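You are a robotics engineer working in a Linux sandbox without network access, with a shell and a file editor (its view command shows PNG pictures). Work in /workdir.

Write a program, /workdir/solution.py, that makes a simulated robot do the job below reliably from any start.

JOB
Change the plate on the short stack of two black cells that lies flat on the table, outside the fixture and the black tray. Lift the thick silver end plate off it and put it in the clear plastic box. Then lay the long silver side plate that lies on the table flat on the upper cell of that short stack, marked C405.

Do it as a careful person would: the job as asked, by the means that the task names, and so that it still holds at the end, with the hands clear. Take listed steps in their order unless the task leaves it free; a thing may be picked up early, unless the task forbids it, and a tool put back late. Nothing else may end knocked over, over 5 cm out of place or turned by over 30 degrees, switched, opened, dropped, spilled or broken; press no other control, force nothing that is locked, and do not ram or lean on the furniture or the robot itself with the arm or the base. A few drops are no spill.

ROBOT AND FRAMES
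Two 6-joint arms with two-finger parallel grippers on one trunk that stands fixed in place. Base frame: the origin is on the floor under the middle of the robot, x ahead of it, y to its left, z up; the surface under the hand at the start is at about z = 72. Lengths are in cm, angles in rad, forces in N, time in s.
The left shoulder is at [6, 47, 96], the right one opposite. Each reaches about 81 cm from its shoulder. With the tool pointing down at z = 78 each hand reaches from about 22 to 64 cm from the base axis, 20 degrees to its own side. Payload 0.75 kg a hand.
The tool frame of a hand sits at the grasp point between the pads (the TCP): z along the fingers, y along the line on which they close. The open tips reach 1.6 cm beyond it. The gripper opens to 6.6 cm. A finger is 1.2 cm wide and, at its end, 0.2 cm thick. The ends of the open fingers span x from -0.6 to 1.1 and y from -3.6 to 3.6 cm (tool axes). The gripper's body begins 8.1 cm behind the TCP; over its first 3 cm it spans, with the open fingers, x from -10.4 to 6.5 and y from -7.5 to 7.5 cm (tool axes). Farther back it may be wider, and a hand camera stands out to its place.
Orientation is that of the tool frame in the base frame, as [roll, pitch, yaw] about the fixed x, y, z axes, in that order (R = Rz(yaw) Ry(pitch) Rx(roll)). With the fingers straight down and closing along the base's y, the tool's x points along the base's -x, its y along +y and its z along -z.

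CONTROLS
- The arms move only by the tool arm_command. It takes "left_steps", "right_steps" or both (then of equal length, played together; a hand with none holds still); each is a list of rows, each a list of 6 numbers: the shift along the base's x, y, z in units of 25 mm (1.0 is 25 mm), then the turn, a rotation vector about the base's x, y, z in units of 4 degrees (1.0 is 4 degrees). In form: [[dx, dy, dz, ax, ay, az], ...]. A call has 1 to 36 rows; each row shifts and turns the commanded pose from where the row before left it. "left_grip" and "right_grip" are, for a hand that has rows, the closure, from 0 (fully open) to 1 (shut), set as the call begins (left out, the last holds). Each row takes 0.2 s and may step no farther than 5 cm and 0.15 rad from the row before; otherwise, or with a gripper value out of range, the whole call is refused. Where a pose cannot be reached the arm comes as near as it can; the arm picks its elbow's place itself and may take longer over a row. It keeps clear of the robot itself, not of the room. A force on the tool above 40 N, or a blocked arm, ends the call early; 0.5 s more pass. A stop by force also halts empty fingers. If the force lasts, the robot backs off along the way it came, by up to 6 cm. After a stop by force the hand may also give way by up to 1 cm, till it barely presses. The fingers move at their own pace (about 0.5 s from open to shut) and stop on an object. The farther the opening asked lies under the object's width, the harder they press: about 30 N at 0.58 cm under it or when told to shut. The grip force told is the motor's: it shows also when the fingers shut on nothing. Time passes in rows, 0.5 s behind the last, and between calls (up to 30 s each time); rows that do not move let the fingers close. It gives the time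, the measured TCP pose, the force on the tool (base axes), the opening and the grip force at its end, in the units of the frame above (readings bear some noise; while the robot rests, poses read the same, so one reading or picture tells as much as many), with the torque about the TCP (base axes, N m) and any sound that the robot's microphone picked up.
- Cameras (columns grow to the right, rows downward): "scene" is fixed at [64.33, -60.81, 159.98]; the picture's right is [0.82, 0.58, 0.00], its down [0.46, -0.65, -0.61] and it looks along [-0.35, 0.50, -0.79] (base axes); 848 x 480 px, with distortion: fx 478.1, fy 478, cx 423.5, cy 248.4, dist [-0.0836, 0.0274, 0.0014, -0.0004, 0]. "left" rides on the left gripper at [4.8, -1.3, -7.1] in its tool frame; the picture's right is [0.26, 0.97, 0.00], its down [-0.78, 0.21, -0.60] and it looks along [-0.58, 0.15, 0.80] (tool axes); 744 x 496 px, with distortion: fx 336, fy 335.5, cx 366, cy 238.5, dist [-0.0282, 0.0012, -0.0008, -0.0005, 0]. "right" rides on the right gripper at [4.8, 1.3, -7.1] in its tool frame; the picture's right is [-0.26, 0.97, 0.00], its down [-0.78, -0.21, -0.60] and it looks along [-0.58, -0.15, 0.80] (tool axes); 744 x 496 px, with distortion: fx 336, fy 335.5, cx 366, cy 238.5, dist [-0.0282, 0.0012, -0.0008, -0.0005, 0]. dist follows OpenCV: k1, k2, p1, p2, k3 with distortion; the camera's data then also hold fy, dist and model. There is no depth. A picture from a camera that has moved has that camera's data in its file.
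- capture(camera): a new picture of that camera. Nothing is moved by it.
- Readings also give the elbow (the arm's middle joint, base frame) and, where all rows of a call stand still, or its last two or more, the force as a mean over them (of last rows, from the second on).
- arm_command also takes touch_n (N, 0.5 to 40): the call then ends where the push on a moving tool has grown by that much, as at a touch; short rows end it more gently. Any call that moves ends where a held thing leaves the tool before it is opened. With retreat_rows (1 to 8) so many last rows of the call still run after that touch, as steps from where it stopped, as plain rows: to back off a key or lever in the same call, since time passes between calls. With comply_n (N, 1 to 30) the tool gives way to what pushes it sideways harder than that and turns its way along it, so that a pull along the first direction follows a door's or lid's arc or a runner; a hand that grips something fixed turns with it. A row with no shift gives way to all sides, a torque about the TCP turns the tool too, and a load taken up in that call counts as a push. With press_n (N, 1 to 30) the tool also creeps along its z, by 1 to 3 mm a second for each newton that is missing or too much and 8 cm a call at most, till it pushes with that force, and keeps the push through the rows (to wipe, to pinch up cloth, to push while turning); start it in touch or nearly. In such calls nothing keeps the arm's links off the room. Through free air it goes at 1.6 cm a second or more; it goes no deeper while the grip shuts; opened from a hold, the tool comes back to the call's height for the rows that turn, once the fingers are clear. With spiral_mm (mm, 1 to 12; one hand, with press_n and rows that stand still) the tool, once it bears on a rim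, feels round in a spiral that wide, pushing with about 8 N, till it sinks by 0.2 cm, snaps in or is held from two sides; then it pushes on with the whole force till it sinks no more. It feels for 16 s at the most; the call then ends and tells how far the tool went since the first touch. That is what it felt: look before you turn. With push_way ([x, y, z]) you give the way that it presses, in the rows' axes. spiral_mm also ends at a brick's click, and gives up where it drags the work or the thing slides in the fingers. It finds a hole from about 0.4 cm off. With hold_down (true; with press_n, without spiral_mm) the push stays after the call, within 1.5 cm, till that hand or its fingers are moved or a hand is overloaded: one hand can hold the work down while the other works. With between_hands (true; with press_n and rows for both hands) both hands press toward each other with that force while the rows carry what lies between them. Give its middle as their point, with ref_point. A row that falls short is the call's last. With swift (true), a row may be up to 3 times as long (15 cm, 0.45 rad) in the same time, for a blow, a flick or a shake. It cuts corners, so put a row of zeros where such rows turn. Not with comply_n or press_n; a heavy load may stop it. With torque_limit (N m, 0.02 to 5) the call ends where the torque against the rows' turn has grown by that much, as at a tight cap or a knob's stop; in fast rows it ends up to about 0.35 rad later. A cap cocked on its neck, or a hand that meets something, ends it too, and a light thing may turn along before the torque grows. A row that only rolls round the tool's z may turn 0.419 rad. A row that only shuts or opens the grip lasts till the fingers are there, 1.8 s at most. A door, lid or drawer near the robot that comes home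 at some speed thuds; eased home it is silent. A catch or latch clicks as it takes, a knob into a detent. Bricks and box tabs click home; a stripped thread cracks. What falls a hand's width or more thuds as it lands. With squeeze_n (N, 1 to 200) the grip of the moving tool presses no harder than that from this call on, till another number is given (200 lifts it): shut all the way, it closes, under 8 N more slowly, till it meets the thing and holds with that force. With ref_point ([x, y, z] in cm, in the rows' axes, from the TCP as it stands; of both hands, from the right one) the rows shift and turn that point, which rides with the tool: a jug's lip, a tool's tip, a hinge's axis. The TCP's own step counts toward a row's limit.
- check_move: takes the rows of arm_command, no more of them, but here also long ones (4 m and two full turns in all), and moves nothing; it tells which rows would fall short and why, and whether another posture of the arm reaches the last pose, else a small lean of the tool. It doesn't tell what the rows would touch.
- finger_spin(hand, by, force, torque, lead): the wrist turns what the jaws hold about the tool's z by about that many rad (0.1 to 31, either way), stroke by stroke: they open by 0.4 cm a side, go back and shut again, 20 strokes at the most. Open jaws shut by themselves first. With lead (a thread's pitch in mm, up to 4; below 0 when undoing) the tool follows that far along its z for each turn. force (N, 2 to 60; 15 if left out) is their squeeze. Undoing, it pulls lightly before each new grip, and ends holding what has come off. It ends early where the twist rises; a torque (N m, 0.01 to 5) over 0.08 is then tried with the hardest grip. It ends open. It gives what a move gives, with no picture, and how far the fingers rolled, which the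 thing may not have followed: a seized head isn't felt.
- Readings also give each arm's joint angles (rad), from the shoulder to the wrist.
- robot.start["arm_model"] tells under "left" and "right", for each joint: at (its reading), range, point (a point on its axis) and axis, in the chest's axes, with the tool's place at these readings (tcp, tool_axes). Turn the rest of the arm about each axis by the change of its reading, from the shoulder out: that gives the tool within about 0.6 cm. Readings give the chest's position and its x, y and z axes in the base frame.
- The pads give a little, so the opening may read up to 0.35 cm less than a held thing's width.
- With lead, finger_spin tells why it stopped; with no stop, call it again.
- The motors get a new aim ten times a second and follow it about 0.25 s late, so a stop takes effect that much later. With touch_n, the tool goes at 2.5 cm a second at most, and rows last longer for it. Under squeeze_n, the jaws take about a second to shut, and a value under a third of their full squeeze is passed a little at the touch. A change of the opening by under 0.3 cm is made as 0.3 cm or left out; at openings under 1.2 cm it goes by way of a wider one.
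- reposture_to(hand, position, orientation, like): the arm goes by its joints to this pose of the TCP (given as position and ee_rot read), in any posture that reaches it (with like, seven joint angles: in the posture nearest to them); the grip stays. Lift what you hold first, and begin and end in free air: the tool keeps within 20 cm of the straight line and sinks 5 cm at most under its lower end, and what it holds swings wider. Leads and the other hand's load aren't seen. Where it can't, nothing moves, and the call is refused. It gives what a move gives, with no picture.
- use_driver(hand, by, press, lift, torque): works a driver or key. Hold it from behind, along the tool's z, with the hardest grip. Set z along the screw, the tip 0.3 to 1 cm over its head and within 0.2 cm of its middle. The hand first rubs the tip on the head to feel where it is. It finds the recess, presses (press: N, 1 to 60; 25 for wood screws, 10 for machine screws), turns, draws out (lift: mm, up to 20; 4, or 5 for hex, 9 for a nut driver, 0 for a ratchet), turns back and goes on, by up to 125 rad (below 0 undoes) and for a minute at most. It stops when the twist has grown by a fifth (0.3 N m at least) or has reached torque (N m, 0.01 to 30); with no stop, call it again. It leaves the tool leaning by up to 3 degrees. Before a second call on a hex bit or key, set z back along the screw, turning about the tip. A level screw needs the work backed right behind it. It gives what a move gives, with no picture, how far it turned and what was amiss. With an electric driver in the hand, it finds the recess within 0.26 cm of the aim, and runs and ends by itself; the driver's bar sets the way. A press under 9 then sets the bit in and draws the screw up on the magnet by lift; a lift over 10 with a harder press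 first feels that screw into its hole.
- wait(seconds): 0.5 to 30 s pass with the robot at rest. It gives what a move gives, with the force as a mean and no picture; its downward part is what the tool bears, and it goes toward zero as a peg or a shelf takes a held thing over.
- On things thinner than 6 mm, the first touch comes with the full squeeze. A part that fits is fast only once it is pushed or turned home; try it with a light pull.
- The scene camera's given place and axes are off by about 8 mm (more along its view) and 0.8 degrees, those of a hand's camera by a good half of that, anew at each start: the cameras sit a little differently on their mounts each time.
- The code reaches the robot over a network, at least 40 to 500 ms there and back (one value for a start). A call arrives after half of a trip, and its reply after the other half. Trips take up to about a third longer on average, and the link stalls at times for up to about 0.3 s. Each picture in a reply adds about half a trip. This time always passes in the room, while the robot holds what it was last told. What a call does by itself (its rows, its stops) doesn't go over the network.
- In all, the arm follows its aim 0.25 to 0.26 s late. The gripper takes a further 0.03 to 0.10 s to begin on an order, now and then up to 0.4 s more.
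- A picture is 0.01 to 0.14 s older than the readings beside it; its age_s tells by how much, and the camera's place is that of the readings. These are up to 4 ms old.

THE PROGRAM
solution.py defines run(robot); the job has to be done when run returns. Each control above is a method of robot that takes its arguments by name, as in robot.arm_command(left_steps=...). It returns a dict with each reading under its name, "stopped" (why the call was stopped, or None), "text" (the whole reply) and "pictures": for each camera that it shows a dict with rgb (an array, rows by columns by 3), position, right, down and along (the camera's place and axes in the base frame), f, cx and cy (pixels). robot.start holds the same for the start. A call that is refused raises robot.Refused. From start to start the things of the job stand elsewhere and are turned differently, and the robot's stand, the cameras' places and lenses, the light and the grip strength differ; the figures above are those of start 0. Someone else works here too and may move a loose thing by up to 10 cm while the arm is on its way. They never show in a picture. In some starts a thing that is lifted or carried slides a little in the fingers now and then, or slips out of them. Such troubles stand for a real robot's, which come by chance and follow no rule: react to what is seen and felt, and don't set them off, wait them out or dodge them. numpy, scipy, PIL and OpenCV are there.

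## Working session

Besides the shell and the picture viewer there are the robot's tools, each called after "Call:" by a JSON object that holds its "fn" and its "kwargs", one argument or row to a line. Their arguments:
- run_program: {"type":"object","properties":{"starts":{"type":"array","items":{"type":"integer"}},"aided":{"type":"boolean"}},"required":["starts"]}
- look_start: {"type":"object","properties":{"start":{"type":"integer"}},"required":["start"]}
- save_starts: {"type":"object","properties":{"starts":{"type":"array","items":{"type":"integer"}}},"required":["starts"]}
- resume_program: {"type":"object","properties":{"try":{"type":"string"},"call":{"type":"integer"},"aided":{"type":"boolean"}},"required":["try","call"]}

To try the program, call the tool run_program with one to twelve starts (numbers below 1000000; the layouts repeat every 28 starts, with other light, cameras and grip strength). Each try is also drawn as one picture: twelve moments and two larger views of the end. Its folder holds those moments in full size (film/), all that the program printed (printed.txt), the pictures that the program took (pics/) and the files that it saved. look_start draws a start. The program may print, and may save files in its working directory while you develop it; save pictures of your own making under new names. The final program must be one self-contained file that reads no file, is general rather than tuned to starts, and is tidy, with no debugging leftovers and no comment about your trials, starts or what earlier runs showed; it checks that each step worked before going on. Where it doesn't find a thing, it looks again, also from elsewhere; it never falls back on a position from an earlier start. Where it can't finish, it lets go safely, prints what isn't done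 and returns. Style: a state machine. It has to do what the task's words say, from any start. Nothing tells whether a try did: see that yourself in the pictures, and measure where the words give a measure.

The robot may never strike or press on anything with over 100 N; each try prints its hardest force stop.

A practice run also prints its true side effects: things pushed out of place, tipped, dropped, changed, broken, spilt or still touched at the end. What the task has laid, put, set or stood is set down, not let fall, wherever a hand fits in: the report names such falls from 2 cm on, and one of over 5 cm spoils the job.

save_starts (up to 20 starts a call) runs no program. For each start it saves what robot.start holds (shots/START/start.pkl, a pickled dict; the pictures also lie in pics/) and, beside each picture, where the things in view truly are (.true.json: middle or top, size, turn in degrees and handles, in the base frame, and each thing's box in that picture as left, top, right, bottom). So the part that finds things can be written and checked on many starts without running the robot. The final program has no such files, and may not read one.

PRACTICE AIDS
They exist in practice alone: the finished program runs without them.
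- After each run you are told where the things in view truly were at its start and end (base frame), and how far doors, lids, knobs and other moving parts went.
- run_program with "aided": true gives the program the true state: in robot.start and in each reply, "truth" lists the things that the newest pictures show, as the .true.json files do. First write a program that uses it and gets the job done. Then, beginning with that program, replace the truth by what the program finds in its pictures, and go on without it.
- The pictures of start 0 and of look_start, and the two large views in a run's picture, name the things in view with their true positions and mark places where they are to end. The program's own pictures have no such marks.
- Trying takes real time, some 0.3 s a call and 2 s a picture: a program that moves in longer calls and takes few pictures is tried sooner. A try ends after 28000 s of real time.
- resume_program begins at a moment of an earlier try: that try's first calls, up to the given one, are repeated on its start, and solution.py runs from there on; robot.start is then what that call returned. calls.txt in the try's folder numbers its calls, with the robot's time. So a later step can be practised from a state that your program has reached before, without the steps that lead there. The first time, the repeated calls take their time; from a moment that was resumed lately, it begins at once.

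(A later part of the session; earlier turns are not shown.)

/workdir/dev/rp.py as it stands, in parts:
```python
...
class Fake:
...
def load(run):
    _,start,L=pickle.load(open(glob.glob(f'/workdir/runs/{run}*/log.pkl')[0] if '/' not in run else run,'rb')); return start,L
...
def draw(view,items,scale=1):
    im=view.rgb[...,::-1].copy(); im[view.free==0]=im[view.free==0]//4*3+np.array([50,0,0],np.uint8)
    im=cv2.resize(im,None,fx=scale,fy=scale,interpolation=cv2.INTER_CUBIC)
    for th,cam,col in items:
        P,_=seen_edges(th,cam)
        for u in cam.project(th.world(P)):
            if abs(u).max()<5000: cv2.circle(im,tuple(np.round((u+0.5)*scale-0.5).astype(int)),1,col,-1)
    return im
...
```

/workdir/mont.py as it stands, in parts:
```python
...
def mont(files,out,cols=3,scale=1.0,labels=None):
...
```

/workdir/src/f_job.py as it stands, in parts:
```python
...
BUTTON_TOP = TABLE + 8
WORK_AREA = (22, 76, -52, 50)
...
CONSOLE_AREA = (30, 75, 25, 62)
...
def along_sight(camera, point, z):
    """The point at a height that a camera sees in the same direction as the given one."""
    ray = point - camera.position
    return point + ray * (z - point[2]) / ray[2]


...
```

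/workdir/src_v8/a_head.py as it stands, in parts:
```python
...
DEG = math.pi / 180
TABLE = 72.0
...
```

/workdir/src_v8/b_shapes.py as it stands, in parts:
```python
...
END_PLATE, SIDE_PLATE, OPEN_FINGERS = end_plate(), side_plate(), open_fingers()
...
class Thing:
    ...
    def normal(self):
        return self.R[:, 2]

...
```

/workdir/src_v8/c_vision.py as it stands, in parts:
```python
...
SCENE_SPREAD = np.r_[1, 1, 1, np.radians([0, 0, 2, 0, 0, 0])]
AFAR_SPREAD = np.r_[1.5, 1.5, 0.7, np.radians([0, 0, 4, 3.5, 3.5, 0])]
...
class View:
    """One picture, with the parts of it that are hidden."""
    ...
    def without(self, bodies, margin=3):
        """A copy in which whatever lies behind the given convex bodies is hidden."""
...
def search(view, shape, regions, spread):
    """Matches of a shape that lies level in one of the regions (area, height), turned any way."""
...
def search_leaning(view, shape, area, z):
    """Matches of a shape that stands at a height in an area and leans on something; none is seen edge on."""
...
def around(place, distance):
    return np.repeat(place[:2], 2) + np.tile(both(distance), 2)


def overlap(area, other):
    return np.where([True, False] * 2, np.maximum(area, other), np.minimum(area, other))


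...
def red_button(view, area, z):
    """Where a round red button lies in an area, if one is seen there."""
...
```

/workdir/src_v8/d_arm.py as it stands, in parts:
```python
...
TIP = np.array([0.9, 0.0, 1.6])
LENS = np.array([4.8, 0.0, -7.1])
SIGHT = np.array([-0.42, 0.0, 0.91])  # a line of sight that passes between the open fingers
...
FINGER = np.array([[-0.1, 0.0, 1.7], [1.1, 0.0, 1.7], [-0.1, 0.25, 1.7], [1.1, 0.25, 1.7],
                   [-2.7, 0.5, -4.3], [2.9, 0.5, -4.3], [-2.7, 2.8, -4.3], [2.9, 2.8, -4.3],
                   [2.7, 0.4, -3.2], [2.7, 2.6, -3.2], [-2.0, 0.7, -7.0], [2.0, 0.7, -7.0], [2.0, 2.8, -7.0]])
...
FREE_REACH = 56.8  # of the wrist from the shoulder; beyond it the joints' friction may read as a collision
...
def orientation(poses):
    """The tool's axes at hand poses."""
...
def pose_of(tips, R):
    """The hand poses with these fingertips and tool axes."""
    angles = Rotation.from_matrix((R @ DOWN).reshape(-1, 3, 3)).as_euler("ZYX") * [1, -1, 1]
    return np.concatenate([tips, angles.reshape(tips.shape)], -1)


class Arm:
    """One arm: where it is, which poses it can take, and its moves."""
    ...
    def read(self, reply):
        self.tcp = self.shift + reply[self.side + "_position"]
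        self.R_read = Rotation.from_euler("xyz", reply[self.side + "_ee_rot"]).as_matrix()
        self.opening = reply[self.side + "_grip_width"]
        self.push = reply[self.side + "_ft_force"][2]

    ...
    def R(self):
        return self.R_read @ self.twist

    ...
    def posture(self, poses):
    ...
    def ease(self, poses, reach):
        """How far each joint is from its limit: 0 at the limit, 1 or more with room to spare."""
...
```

View /workdir/runs/040_start86/film.png

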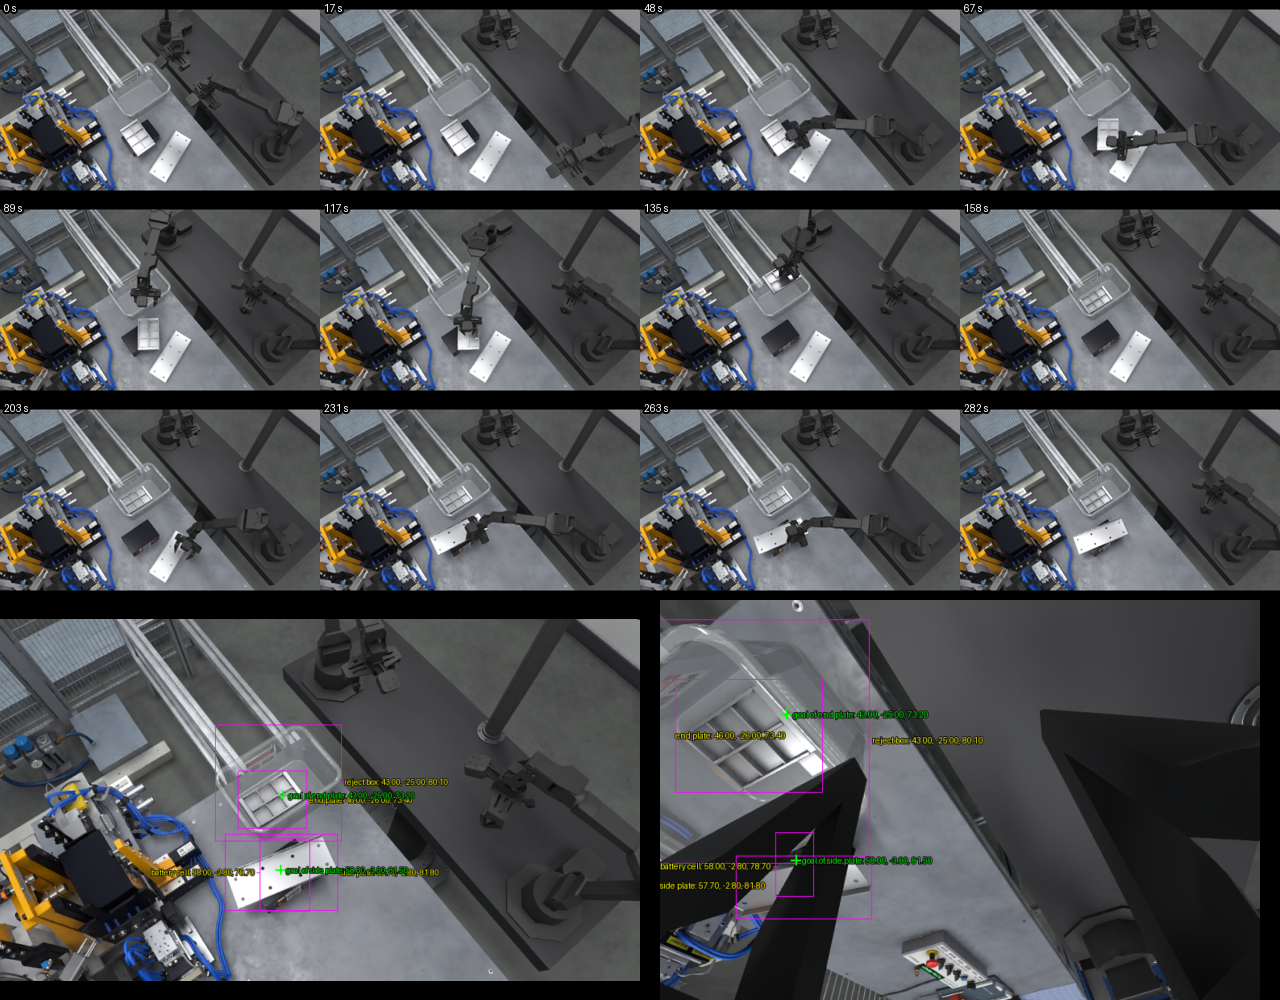

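View /workdir/runs/040_start85/film.png

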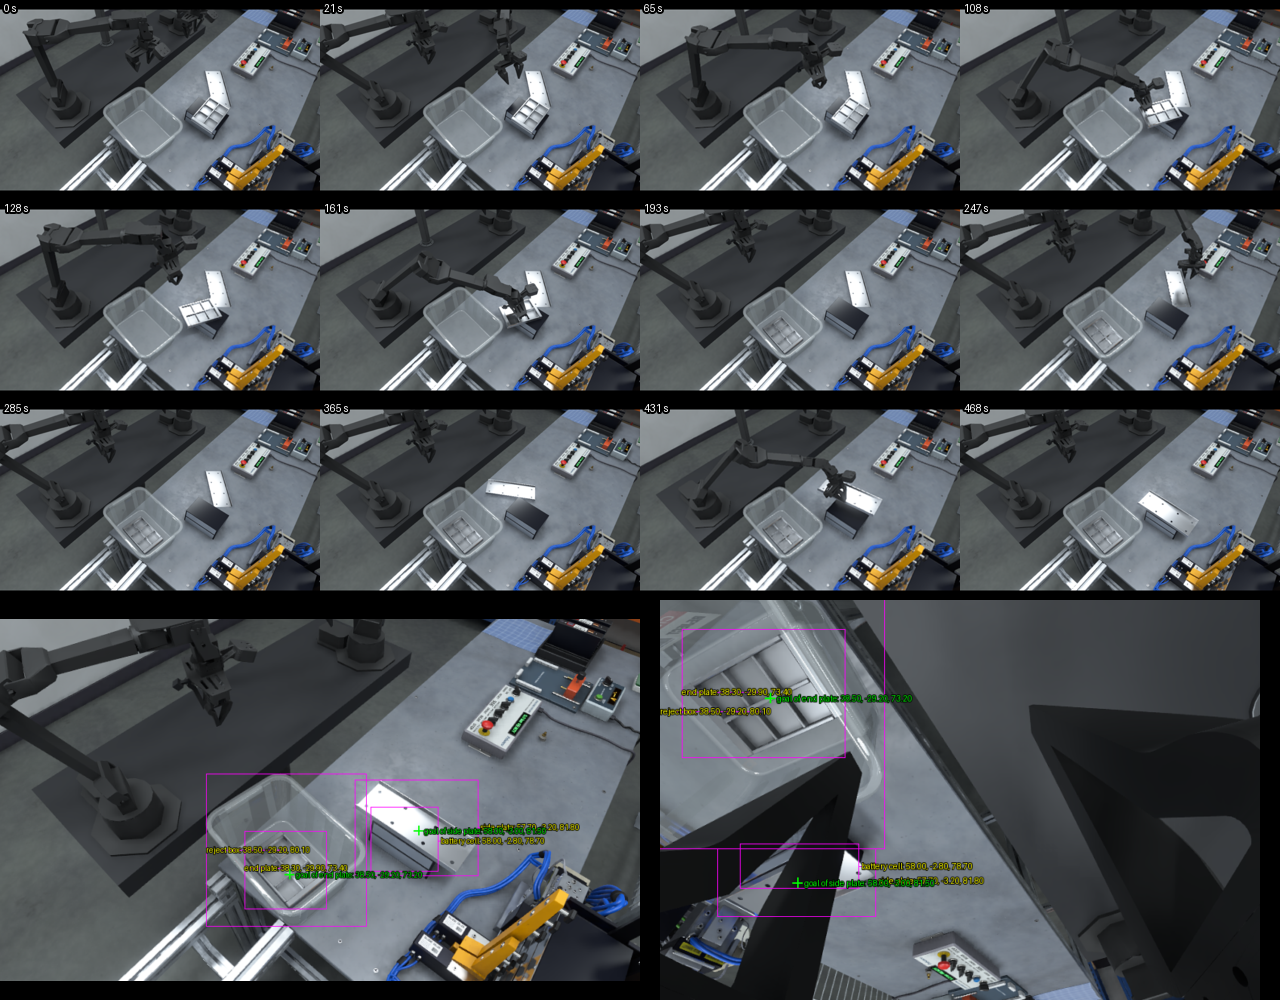

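```bash
cd /workdir; ls runs/040_start85 runs/040_start85/pics | head -70; cut -c1-260 runs/040_start85/calls.txt | sed -n 25,62p
```

```text
runs/040_start85:
calls.txt
film
film.png
pics
printed.txt
solution.py

runs/040_start85/pics:
000_left.json
000_left.png
000_right.json
000_right.png
000_scene.json
000_scene.png
006_scene.json
006_scene.png
010_scene.json
010_scene.png
011_left.json
011_left.png
015_left.json
015_left.png
026_scene.json
026_scene.png
027_right.json
027_right.png
031_right.json
031_right.png
043_scene.json
043_scene.png
053_scene.json
053_scene.png
057_scene.json
057_scene.png
058_right.json
058_right.png
062_right.json
062_right.png
071_scene.json
071_scene.png
079_scene.json
079_scene.png
087_scene.json
087_scene.png
092_scene.json
092_scene.png
093_left.json
093_left.png
099_left.json
099_left.png
110_scene.json
110_scene.png
122_scene.json
122_scene.png
125_scene.json
125_scene.png
126_left.json
126_left.png
129_left.json
129_left.png
140_scene.json
140_scene.png
145_scene.json
145_scene.png
160_scene.json
160_scene.png
163_scene.json
163_scene.png
164_right.json
25 91.1 s arm_command
26 92.6 s arm_command
27 93.6 s arm_command
28 94.7 s arm_command
29 95.7 s arm_command
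30 96.8 s arm_command
31 97.8 s arm_command
32 98.8 s arm_command
33 100.5 s arm_command
34 100.7 s capture
35 107.6 s arm_command
36 110.1 s arm_command
37 111.8 s arm_command
38 113.5 s arm_command
39 116.1 s arm_command
40 119.6 s arm_command
41 119.7 s capture
42 128.5 s arm_command
43 130.8 s arm_command
44 130.9 s capture
45 133.5 s capture
46 147.0 s arm_command
47 148.9 s arm_command
48 149.0 s capture
49 154.3 s arm_command
50 155.6 s arm_command
51 156.6 s arm_command
52 157.8 s arm_command
53 158.6 s arm_command
54 159.4 s arm_command
55 161.1 s arm_command
56 161.2 s capture
57 165.7 s arm_command
58 168.6 s arm_command
59 169.8 s arm_command
60 171.2 s arm_command
61 174.1 s arm_command
62 178.7 s arm_command
```

```bash
cd /workdir; sed -n 56,74p runs/040_start85/calls.txt; cat runs/040_start85/printed.txt; ls runs/040_start85/film; head -c 900 runs/040_start85/pics/079_scene.json; python3 - <<'E'
import cv2,numpy as np
d='/workdir/runs/040_start85/pics/'
ims=[cv2.imread(d+n+'_scene.png')[120:470,180:700] for n in('071','079','087')]
cv2.imwrite('/workdir/tmp_a.png',np.hstack(ims))
E
```

```text
56 161.2 s capture
57 165.7 s arm_command
58 168.6 s arm_command
59 169.8 s arm_command
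60 171.2 s arm_command
61 174.1 s arm_command
62 178.7 s arm_command
63 178.9 s capture
64 182.6 s arm_command
65 184.2 s arm_command
66 185.8 s arm_command
67 187.9 s arm_command
68 192.3 s arm_command
69 193.3 s arm_command
70 193.4 s capture
71 208.3 s arm_command
72 209.1 s arm_command
73 213.8 s arm_command
74 213.9 s capture
Setback: the part slipped out of the fingers.
Setback: the part slipped out of the fingers.
The end plate is in the box and the side plate lies on the stack.
Not done as asked: the end plate slipped and fell into its place instead of being set down.
00_0s.png
01_21s.png
02_65s.png
03_108s.png
04_128s.png
05_161s.png
06_193s.png
07_247s.png
08_285s.png
09_365s.png
10_431s.png
11_468s.png
{"position": [73.1, -58.94, 160.67], "right": [0.7657, 0.6432, 0.0], "down": [0.5122, -0.6097, -0.6049], "along": [-0.3891, 0.4632, -0.7963], "f": 513.9, "cx": 423.5, "cy": 248.4, "fy": 513.8, "dist": [-0.0836, 0.0274, 0.0014, -0.0004, 0], "model": "radial", "age_s": 0.073}
```

View /workdir/tmp_a.png

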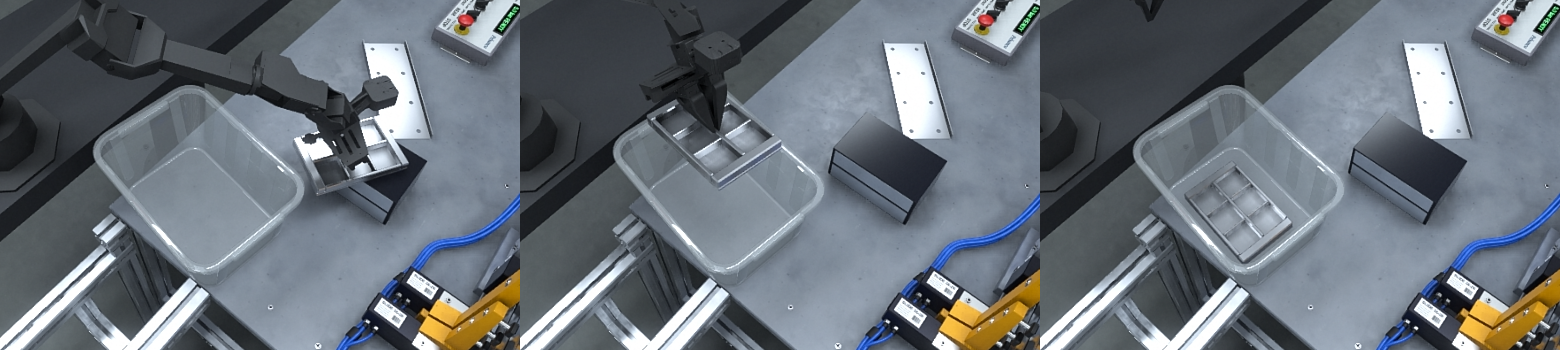

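```bash
cd /workdir; ls runs/040_start83/pics | grep png | tr '\n' ' '; echo; ls runs/040_start86/pics | grep png | tr '\n' ' '; echo; ls runs/040_start87/pics | grep png | tr '\n' ' '; cat mont.py
```

```text
000_left.png 000_right.png 000_scene.png 006_scene.png 010_scene.png 011_right.png 015_right.png 025_scene.png 032_scene.png 050_scene.png 054_scene.png 055_left.png 059_left.png 065_scene.png 069_left.png 073_scene.png 074_left.png 078_scene.png 081_left.png 085_left.png 089_scene.png 090_left.png 094_scene.png 097_left.png 101_scene.png 102_left.png 106_left.png 115_scene.png 122_scene.png 138_scene.png 
000_left.png 000_right.png 000_scene.png 006_scene.png 010_left.png 014_scene.png 015_left.png 019_left.png 030_scene.png 039_scene.png 043_scene.png 044_right.png 048_right.png 059_scene.png 066_scene.png 082_scene.png 086_scene.png 087_left.png 094_left.png 098_left.png 108_scene.png 115_scene.png 125_scene.png 143_scene.png 
000_left.png 000_right.png 000_scene.png 007_scene.png 011_scene.png 012_left.png 016_left.png 026_scene.png 036_scene.png 040_scene.png 041_left.png 045_left.png 056_scene.png 064_scene.png 078_scene.png 082_scene.png 083_right.png 087_right.png 092_scene.png 096_scene.png 097_left.png 101_left.png 112_scene.png 122_scene.png 125_scene.png 126_left.png 131_left.png 142_scene.png 147_scene.png 164_scene.png 167_scene.png 168_right.png 172_right.png 181_scene.png 189_scene.png 192_scene.png 193_right.png 196_right.png 205_scene.png 211_scene.png 223_scene.png 226_scene.png 227_left.png 230_left.png 241_scene.png 247_scene.png 260_scene.png 263_scene.png 264_left.png 268_left.png 271_left.png 281_scene.png 290_scene.png 293_scene.png 294_left.png 298_left.png 301_left.png 311_scene.png 317_scene.png 327_scene.png 344_scene.png import cv2,numpy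 as np,sys
def mont(files,out,cols=3,scale=1.0,labels=None):
    ims=[]
    for i,f in enumerate(files):
        im=cv2.imread(f) if isinstance(f,str) else f
        im=cv2.resize(im,None,fx=scale,fy=scale,interpolation=cv2.INTER_AREA if scale<1 else cv2.INTER_CUBIC)
        if labels: cv2.putText(im,str(labels[i]),(5,20),0,0.7,(0,255,255),2)
        ims.append(im)
    h=max(i.shape[0] for i in ims); w=max(i.shape[1] for i in ims)
    rows=(len(ims)+cols-1)//cols
    M=np.zeros((rows*h,cols*w,3),np.uint8)
    for i,im in enumerate(ims):
        r,c=divmod(i,cols); M[r*h:r*h+im.shape[0],c*w:c*w+im.shape[1]]=im
    cv2.imwrite(out,M)
if __name__=='__main__':
    for k in range(3):
        ss=range(k*12,k*12+12)
        mont([f'shots/{s}/pics/000_scene.png' for s in ss],f'view/m{k}.png',3,0.75,list(ss))
```

View /workdir/runs/040_start83/film.png

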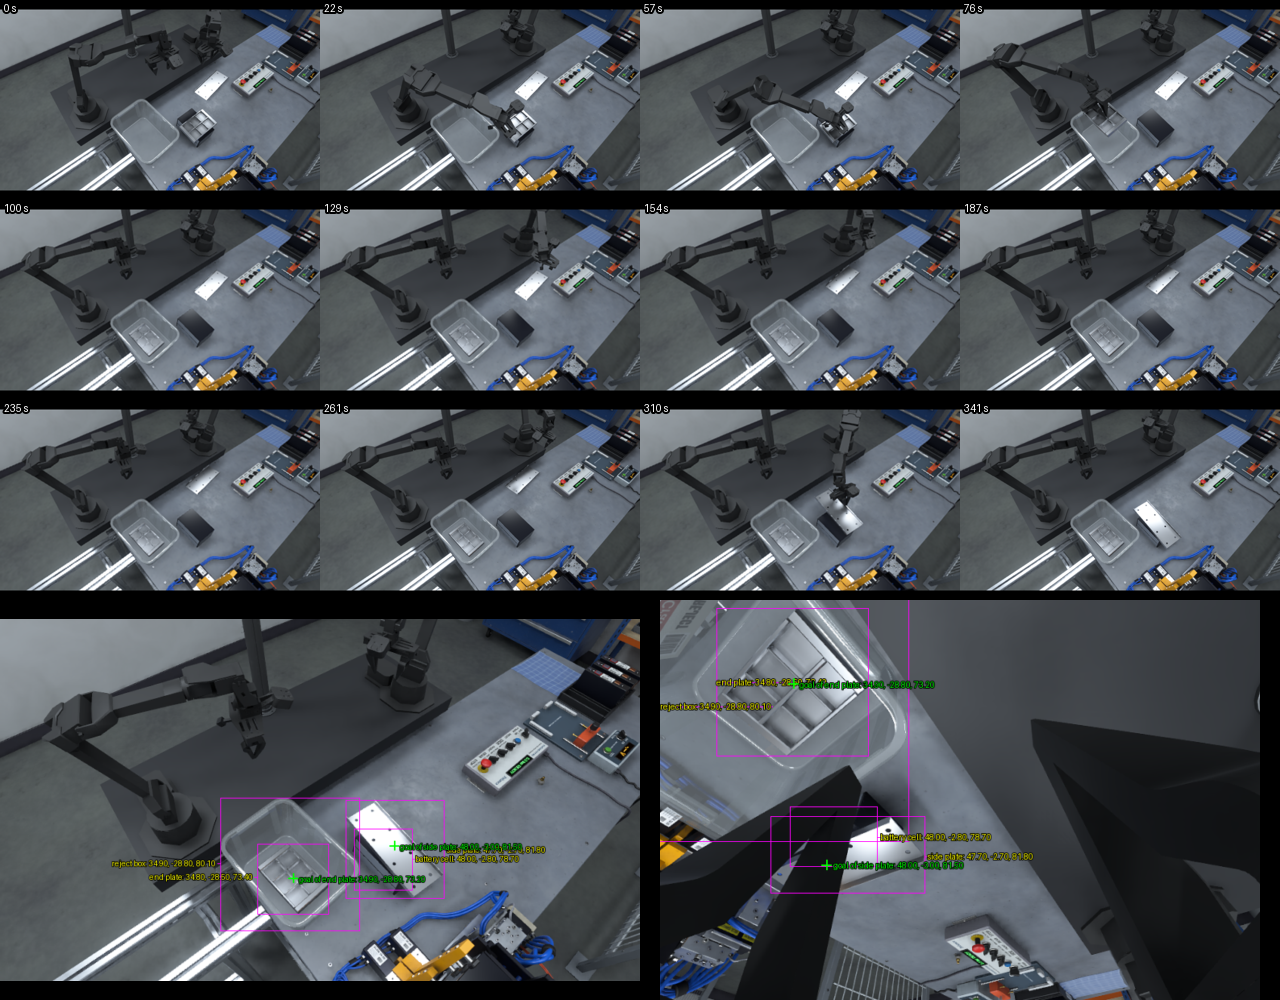

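```bash
cd /workdir; python3 - <<'E'
from mont import mont
d='/workdir/runs/040_start83/pics/'
N=['055_left','059_left','065_scene','069_left','074_left','081_left','085_left','090_left','097_left','102_left','106_left','115_scene']
mont([d+n+'.png' for n in N],'tmp_a.png',3,0.62,N)
E
```

```text
(no output)
```

View /workdir/tmp_a.png

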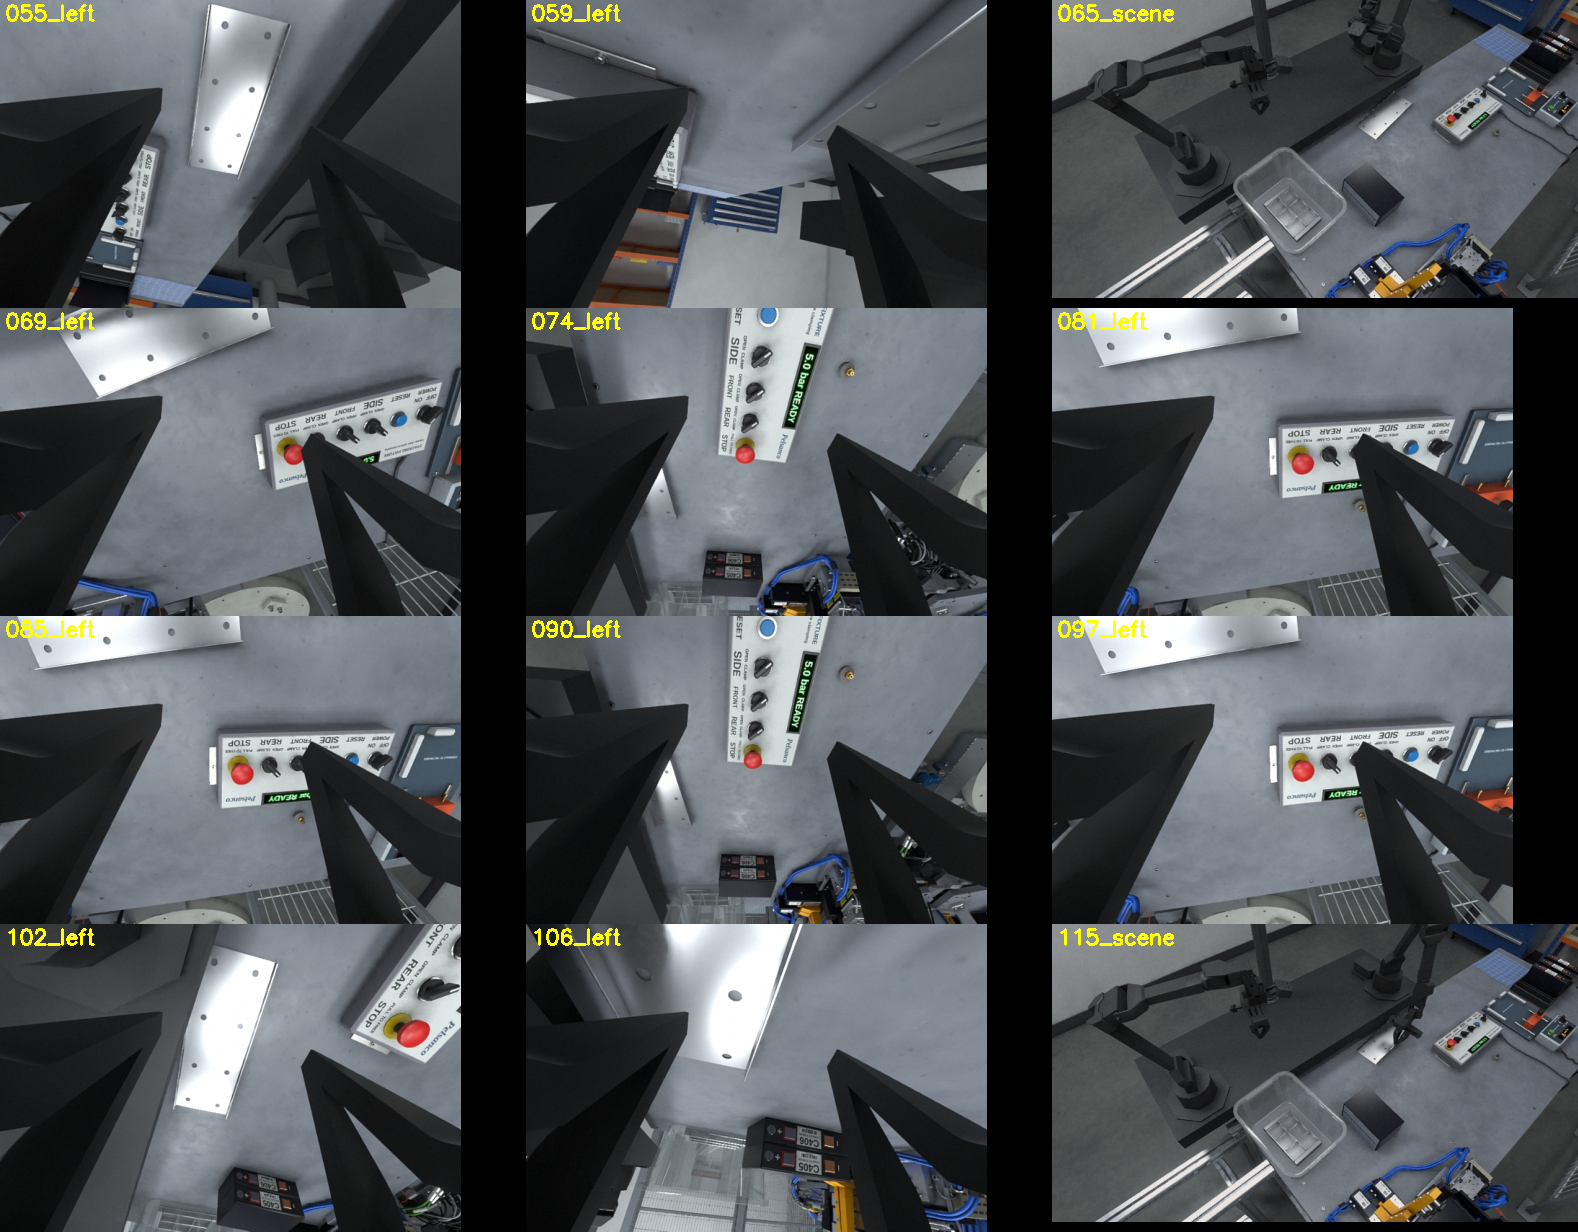

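```bash
cd /workdir; cat > dev/q3.py <<'E'
exec(open('/workdir/dev/rp.py').read())
def shot(run,n):
    d=f'/workdir/runs/{run}/pics/{n}'; p=json.load(open(d+'.json')); p['rgb']=cv2.imread(d+'.png')[...,::-1].copy(); return p
if __name__=='__main__':
    v=View(shot('040_start83','050_scene')); 
    for m in sorted(search(v,SIDE_PLATE,[(np.array([15,45,15,50.]),TABLE)],SCENE_SPREAD),key=lambda m:-m.quality)[:2]: print('before',m.quality,m.share,along_sight(v.camera,m.thing.position,TABLE),m.thing.yaw/DEG)
    print(red_button(v,CONSOLE_AREA,BUTTON_TOP))
    v=View(shot('040_start83','065_scene')); 
    for lo in (22,15):
        M=sorted(search(v,SIDE_PLATE,[(np.array([lo,43,20,46.]),TABLE)],SCENE_SPREAD),key=lambda m:-m.quality)[:3]
        for m in M: print(lo,m.quality,m.share,along_sight(v.camera,m.thing.position,TABLE),m.thing.yaw/DEG)
    im=draw(v,[(M[0].thing,v.camera,(0,0,255))],3)[300:800,1300:2400]
    cv2.imwrite('/workdir/tmp_a.png',im)
E
python3 dev/q3.py
```

```text
before 0.5570521901247529 1.0 [30.97 32.42 72.  ] 97.59754723605684
before 0.5533582966318243 1.0 [30.94 32.44 72.  ] 97.60353580282937
[45.69 44.68 80.  ]
22 0.40062547766644024 1.0 [23.46 31.15 72.  ] 98.25167362776638
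22 0.3967077081853693 1.0 [23.45 31.15 72.  ] 98.20944201671112
22 0.39120594974563055 1.0 [23.44 31.15 72.  ] 98.16195220073135
15 0.3967077081853693 1.0 [23.45 31.15 72.  ] 98.20944201671112
15 0.26631294220332574 1.0 [17.61 30.93 72.  ] 89.60848483297488
15 0.264868936048666 1.0 [17.61 30.88 72.  ] 89.72840254002432
```

View /workdir/tmp_a.png

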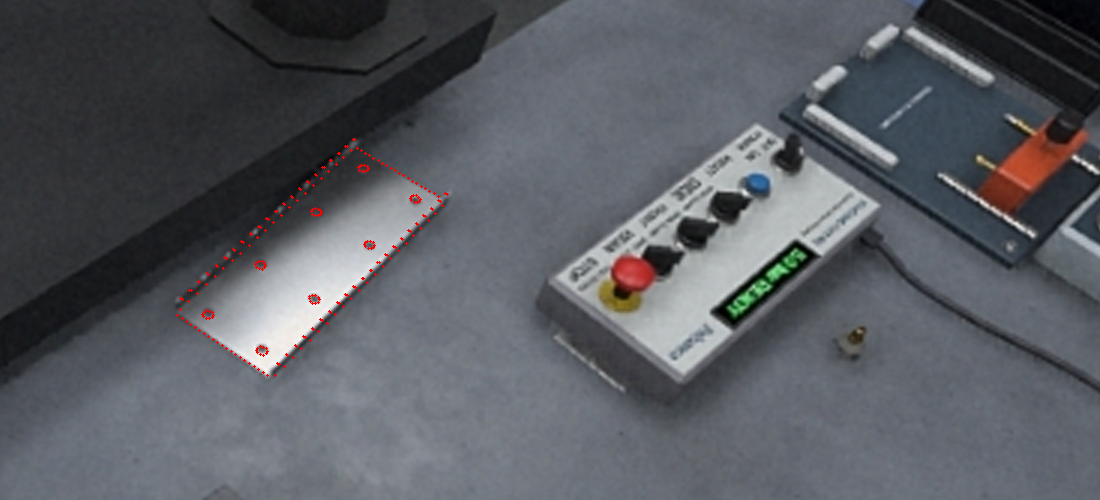

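```bash
cd /workdir; cat > dev/q4.py <<'E'
__name__='x'; exec(open('/workdir/dev/q3.py').read())
for n,place in (('069_left',(34,32)),('081_left',(45,36)),('085_left',(45,36)),('097_left',(45,36))):
    p=shot('040_start83',n); R=np.array([p['right'],p['down'],p['along']]); 
    L=np.array([[0.26,0.97,0],[-0.78,0.21,-0.60],[-0.58,0.15,0.80]]); Rt=R.T@L; tcp=np.array(p['position'])-Rt@[4.8,-1.3,-7.1]
    v=View(p,tcp).without([(FINGER+[0,3.3,0])*[1,s,1]@Rt.T+tcp for s in(1,-1)],14)
    area=overlap(around(np.array(place,float),18),WORK_AREA)
    M=search(v,SIDE_PLATE,[(area,TABLE)],AFAR_SPREAD)+search_leaning(v,SIDE_PLATE,area,TABLE)
    print(n,'tcp',tcp)
    for m in sorted(M,key=lambda m:-m.evidence)[:4]: print('  ',round(m.quality,2),round(m.share,2),m.thing.position,round(m.thing.yaw/DEG),'lean',round(math.acos(min(1,m.thing.normal[2]))/DEG))
E
python3 dev/q4.py; python3 - <<'E'
exec(open('/workdir/dev/rp.py').read())
import collections
S=set()
for f in sorted(glob.glob('/workdir/runs/03[0-9]_*/log.pkl'))[:70]:
    st,L=load(f); a=Arm(Fake(st),'left'); S.add(tuple(a.shoulder.round(0)))
print(S)
for d in (22,26,30):
  for lean in (-12,-20,-28,-35):
    pose=np.r_[a.shoulder[:2]+[d,0],TABLE+27,0,lean*DEG,0]; p=a.posture(pose); R=orientation(pose); cam=pose[:3]+R@(LENS-TIP)
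    top=R@np.array([0,0,1.0]); s=R@SIGHT
    print(d,lean,'reach %.0f bend %.0f ease %.1f'%(p.reach,p.wrist_bend/DEG,a.ease(pose,FREE_REACH).min()),'top edge x %.0f'%(cam+top*(TABLE-cam[2])/top[2])[0],'sight x %.0f'%(cam+s*(TABLE-cam[2])/s[2])[0])
E
```

```text
069_left tcp [ 30.64  34.85 101.02]
   0.67 0.5 [22.82 32.01 72.56] 101 lean 0
   0.66 0.5 [22.76 32.   72.61] 101 lean 0
   0.22 0.94 [30.98 40.18 75.21] 101 lean 20
   0.22 0.87 [31.56 37.89 74.23] 101 lean 17
081_left tcp [ 32.35  39.85 100.77]
   0.33 0.71 [34.17 35.19 71.71] 101 lean 0
   0.3 0.76 [33.28 37.19 71.75] 101 lean 0
   0.31 0.69 [35.46 34.83 71.76] 101 lean 0
   0.31 0.69 [32.81 33.   74.52] 100 lean 14
085_left tcp [ 32.58  40.71 100.47]
   0.31 0.68 [33.33 36.85 71.92] 101 lean 0
   0.31 0.68 [35.3  35.51 71.36] 101 lean 0
   0.3 0.68 [35.16 36.2  71.77] 101 lean 0
   0.28 0.75 [32.4  36.25 74.11] 99 lean 17
097_left tcp [ 32.48  39.73 100.94]
   0.33 0.72 [34.51 35.55 71.7 ] 101 lean 0
   0.32 0.69 [32.91 32.75 73.22] 100 lean 14
   0.3 0.7 [33.41 36.42 71.82] 101 lean 0
   0.31 0.7 [33.66 35.93 71.72] 101 lean 0
{(np.float64(6.0), np.float64(47.0), np.float64(96.0))}
22 -12 reach 36 bend 89 ease 3.5 top edge x 18 sight x 34
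22 -20 reach 38 bend 95 ease 3.2 top edge x 14 sight x 30
22 -28 reach 39 bend 101 ease 2.5 top edge x 9 sight x 27
22 -35 reach 40 bend 106 ease 1.9 top edge x 4 sight x 23
26 -12 reach 39 bend 89 ease 3.9 top edge x 22 sight x 38
26 -20 reach 41 bend 96 ease 3.1 top edge x 18 sight x 34
26 -28 reach 43 bend 103 ease 2.3 top edge x 13 sight x 31
26 -35 reach 44 bend 108 ease 1.6 top edge x 8 sight x 27
30 -12 reach 43 bend 90 ease 3.2 top edge x 26 sight x 42
30 -20 reach 45 bend 98 ease 2.8 top edge x 22 sight x 38
30 -28 reach 46 bend 105 ease 2.0 top edge x 17 sight x 35
30 -35 reach 48 bend 111 ease 1.2 top edge x 12 sight x 31
```

```bash
cd /workdir; cat > dev/q5.py <<'E'
__name__='x'; exec(open('/workdir/dev/q3.py').read())
for n in ('055_left','069_left','074_left','081_left','085_left','090_left','097_left','102_left'):
    p=shot('040_start83',n); R=np.array([p['right'],p['down'],p['along']]); 
    L=np.array([[0.26,0.97,0],[-0.78,0.21,-0.60],[-0.58,0.15,0.80]]); Rt=R.T@L; tcp=np.array(p['position'])-Rt@[4.8,-1.3,-7.1]
    cam=tcp+Rt@LENS; s=Rt@SIGHT; pose=pose_of(tcp+Rt@TIP,Rotation.from_matrix(Rt).as_matrix())
    print(n,pose[:3],pose[3:]/DEG,'aim',cam+s*(TABLE-cam[2])/s[2],'at 36:',cam+36.1*s)
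for n in ('065_scene','073_scene','078_scene','089_scene','094_scene','101_scene'):
    v=View(shot('040_start83',n))
    for area in ([22,43,20,46.],[30,60,20,50.]):
        M=sorted(search(v,SIDE_PLATE,[(np.array(area),TABLE)],SCENE_SPREAD),key=lambda m:-m.quality)[:1]
        for m in M: print(n,round(m.quality,2),m.share,along_sight(v.camera,m.thing.position,TABLE),round(m.thing.yaw/DEG))
E
python3 dev/q5.py
```

```text
055_left [32.71 21.13 96.39] [97.96 -0.15 -0.1 ] aim [31.27 32.36 72.  ] at 36: [31.28 32.26 72.23]
069_left [29.53 35.41 99.66] [-22.65 -12.85   3.37] aim [35.61 34.41 72.  ] at 36: [35.25 34.47 73.66]
074_left [ 43.63  64.44 102.71] [-93.04   0.37   2.09] aim [43.88 49.82 72.  ] at 36: [43.82 52.97 78.67]
081_left [31.15 40.19 99.42] [-11.71 -13.02   3.27] aim [37.16 40.34 72.  ] at 36: [36.86 40.33 73.4 ]
085_left [31.36 41.03 99.13] [ -9.82 -13.51   3.74] aim [37.11 41.61 72.  ] at 36: [36.88 41.59 73.08]
090_left [ 43.35  65.46 104.57] [-97.07   0.85   2.29] aim [42.61 49.63 72.  ] at 36: [42.8  53.8  80.63]
097_left [31.27 40.07 99.59] [-11.85 -13.23   3.31] aim [37.22 40.24 72.  ] at 36: [36.89 40.23 73.56]
102_left [20.83 43.48 96.08] [-80.24  -2.62  -3.87] aim [20.87 33.37 72.  ] at 36: [20.87 33.17 71.52]
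065_scene 0.4 1.0 [23.46 31.15 72.  ] 98
065_scene 0.18 1.0 [33.56 34.46 72.  ] 98
073_scene 0.4 1.0 [23.47 31.15 72.  ] 98
073_scene 0.18 1.0 [33.86 32.64 72.  ] 98
078_scene 0.4 1.0 [23.46 31.15 72.  ] 98
078_scene 0.19 1.0 [33.92 31.65 72.  ] 98
089_scene 0.41 1.0 [23.45 31.16 72.  ] 98
089_scene 0.18 1.0 [33.9  31.99 72.  ] 98
094_scene 0.4 1.0 [23.47 31.14 72.  ] 98
094_scene 0.19 1.0 [33.54 34.24 72.  ] 98
101_scene 0.39 1.0 [23.46 31.15 72.  ] 98
101_scene 0.19 1.0 [33.54 34.28 72.  ] 97
```

```bash
cd /workdir; python3 - <<'E'
from mont import mont
import cv2
d='/workdir/runs/040_start86/pics/'; e='/workdir/runs/040_start87/pics/'
ims=[cv2.imread(d+n+'_scene.png')[200:440,240:600] for n in ('115','125','143')]
mont(ims+[cv2.resize(cv2.imread(e+n+'_scene.png'),None,fx=1,fy=1)[130:370,280:640] for n in ('317','327','344')],'tmp_a.png',3,1.45)
E
grep -n "" runs/040_start86/calls.txt | sed -n 92,119p | tr '\n' ';'
```

```text
92:92 231.3 s arm_command;93:93 233.2 s arm_command;94:94 233.3 s capture;95:95 236.7 s arm_command;96:96 238.0 s arm_command;97:97 239.2 s arm_command;98:98 240.5 s arm_command;99:99 241.8 s arm_command;100:100 243.6 s arm_command;101:101 245.4 s arm_command;102:102 248.8 s arm_command;103:103 248.9 s capture;104:104 252.8 s arm_command;105:105 254.4 s arm_command;106:106 256.1 s arm_command;107:107 257.9 s arm_command;108:108 259.7 s arm_command;109:109 260.7 s arm_command;110:110 261.7 s arm_command;111:111 262.7 s arm_command;112:112 263.8 s arm_command;113:113 264.8 s arm_command;114:114 266.6 s arm_command;115:115 269.2 s arm_command;116:116 271.0 s arm_command;117:117 276.0 s arm_command;118:118 281.6 s arm_command;119:119 281.7 s capture;
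```

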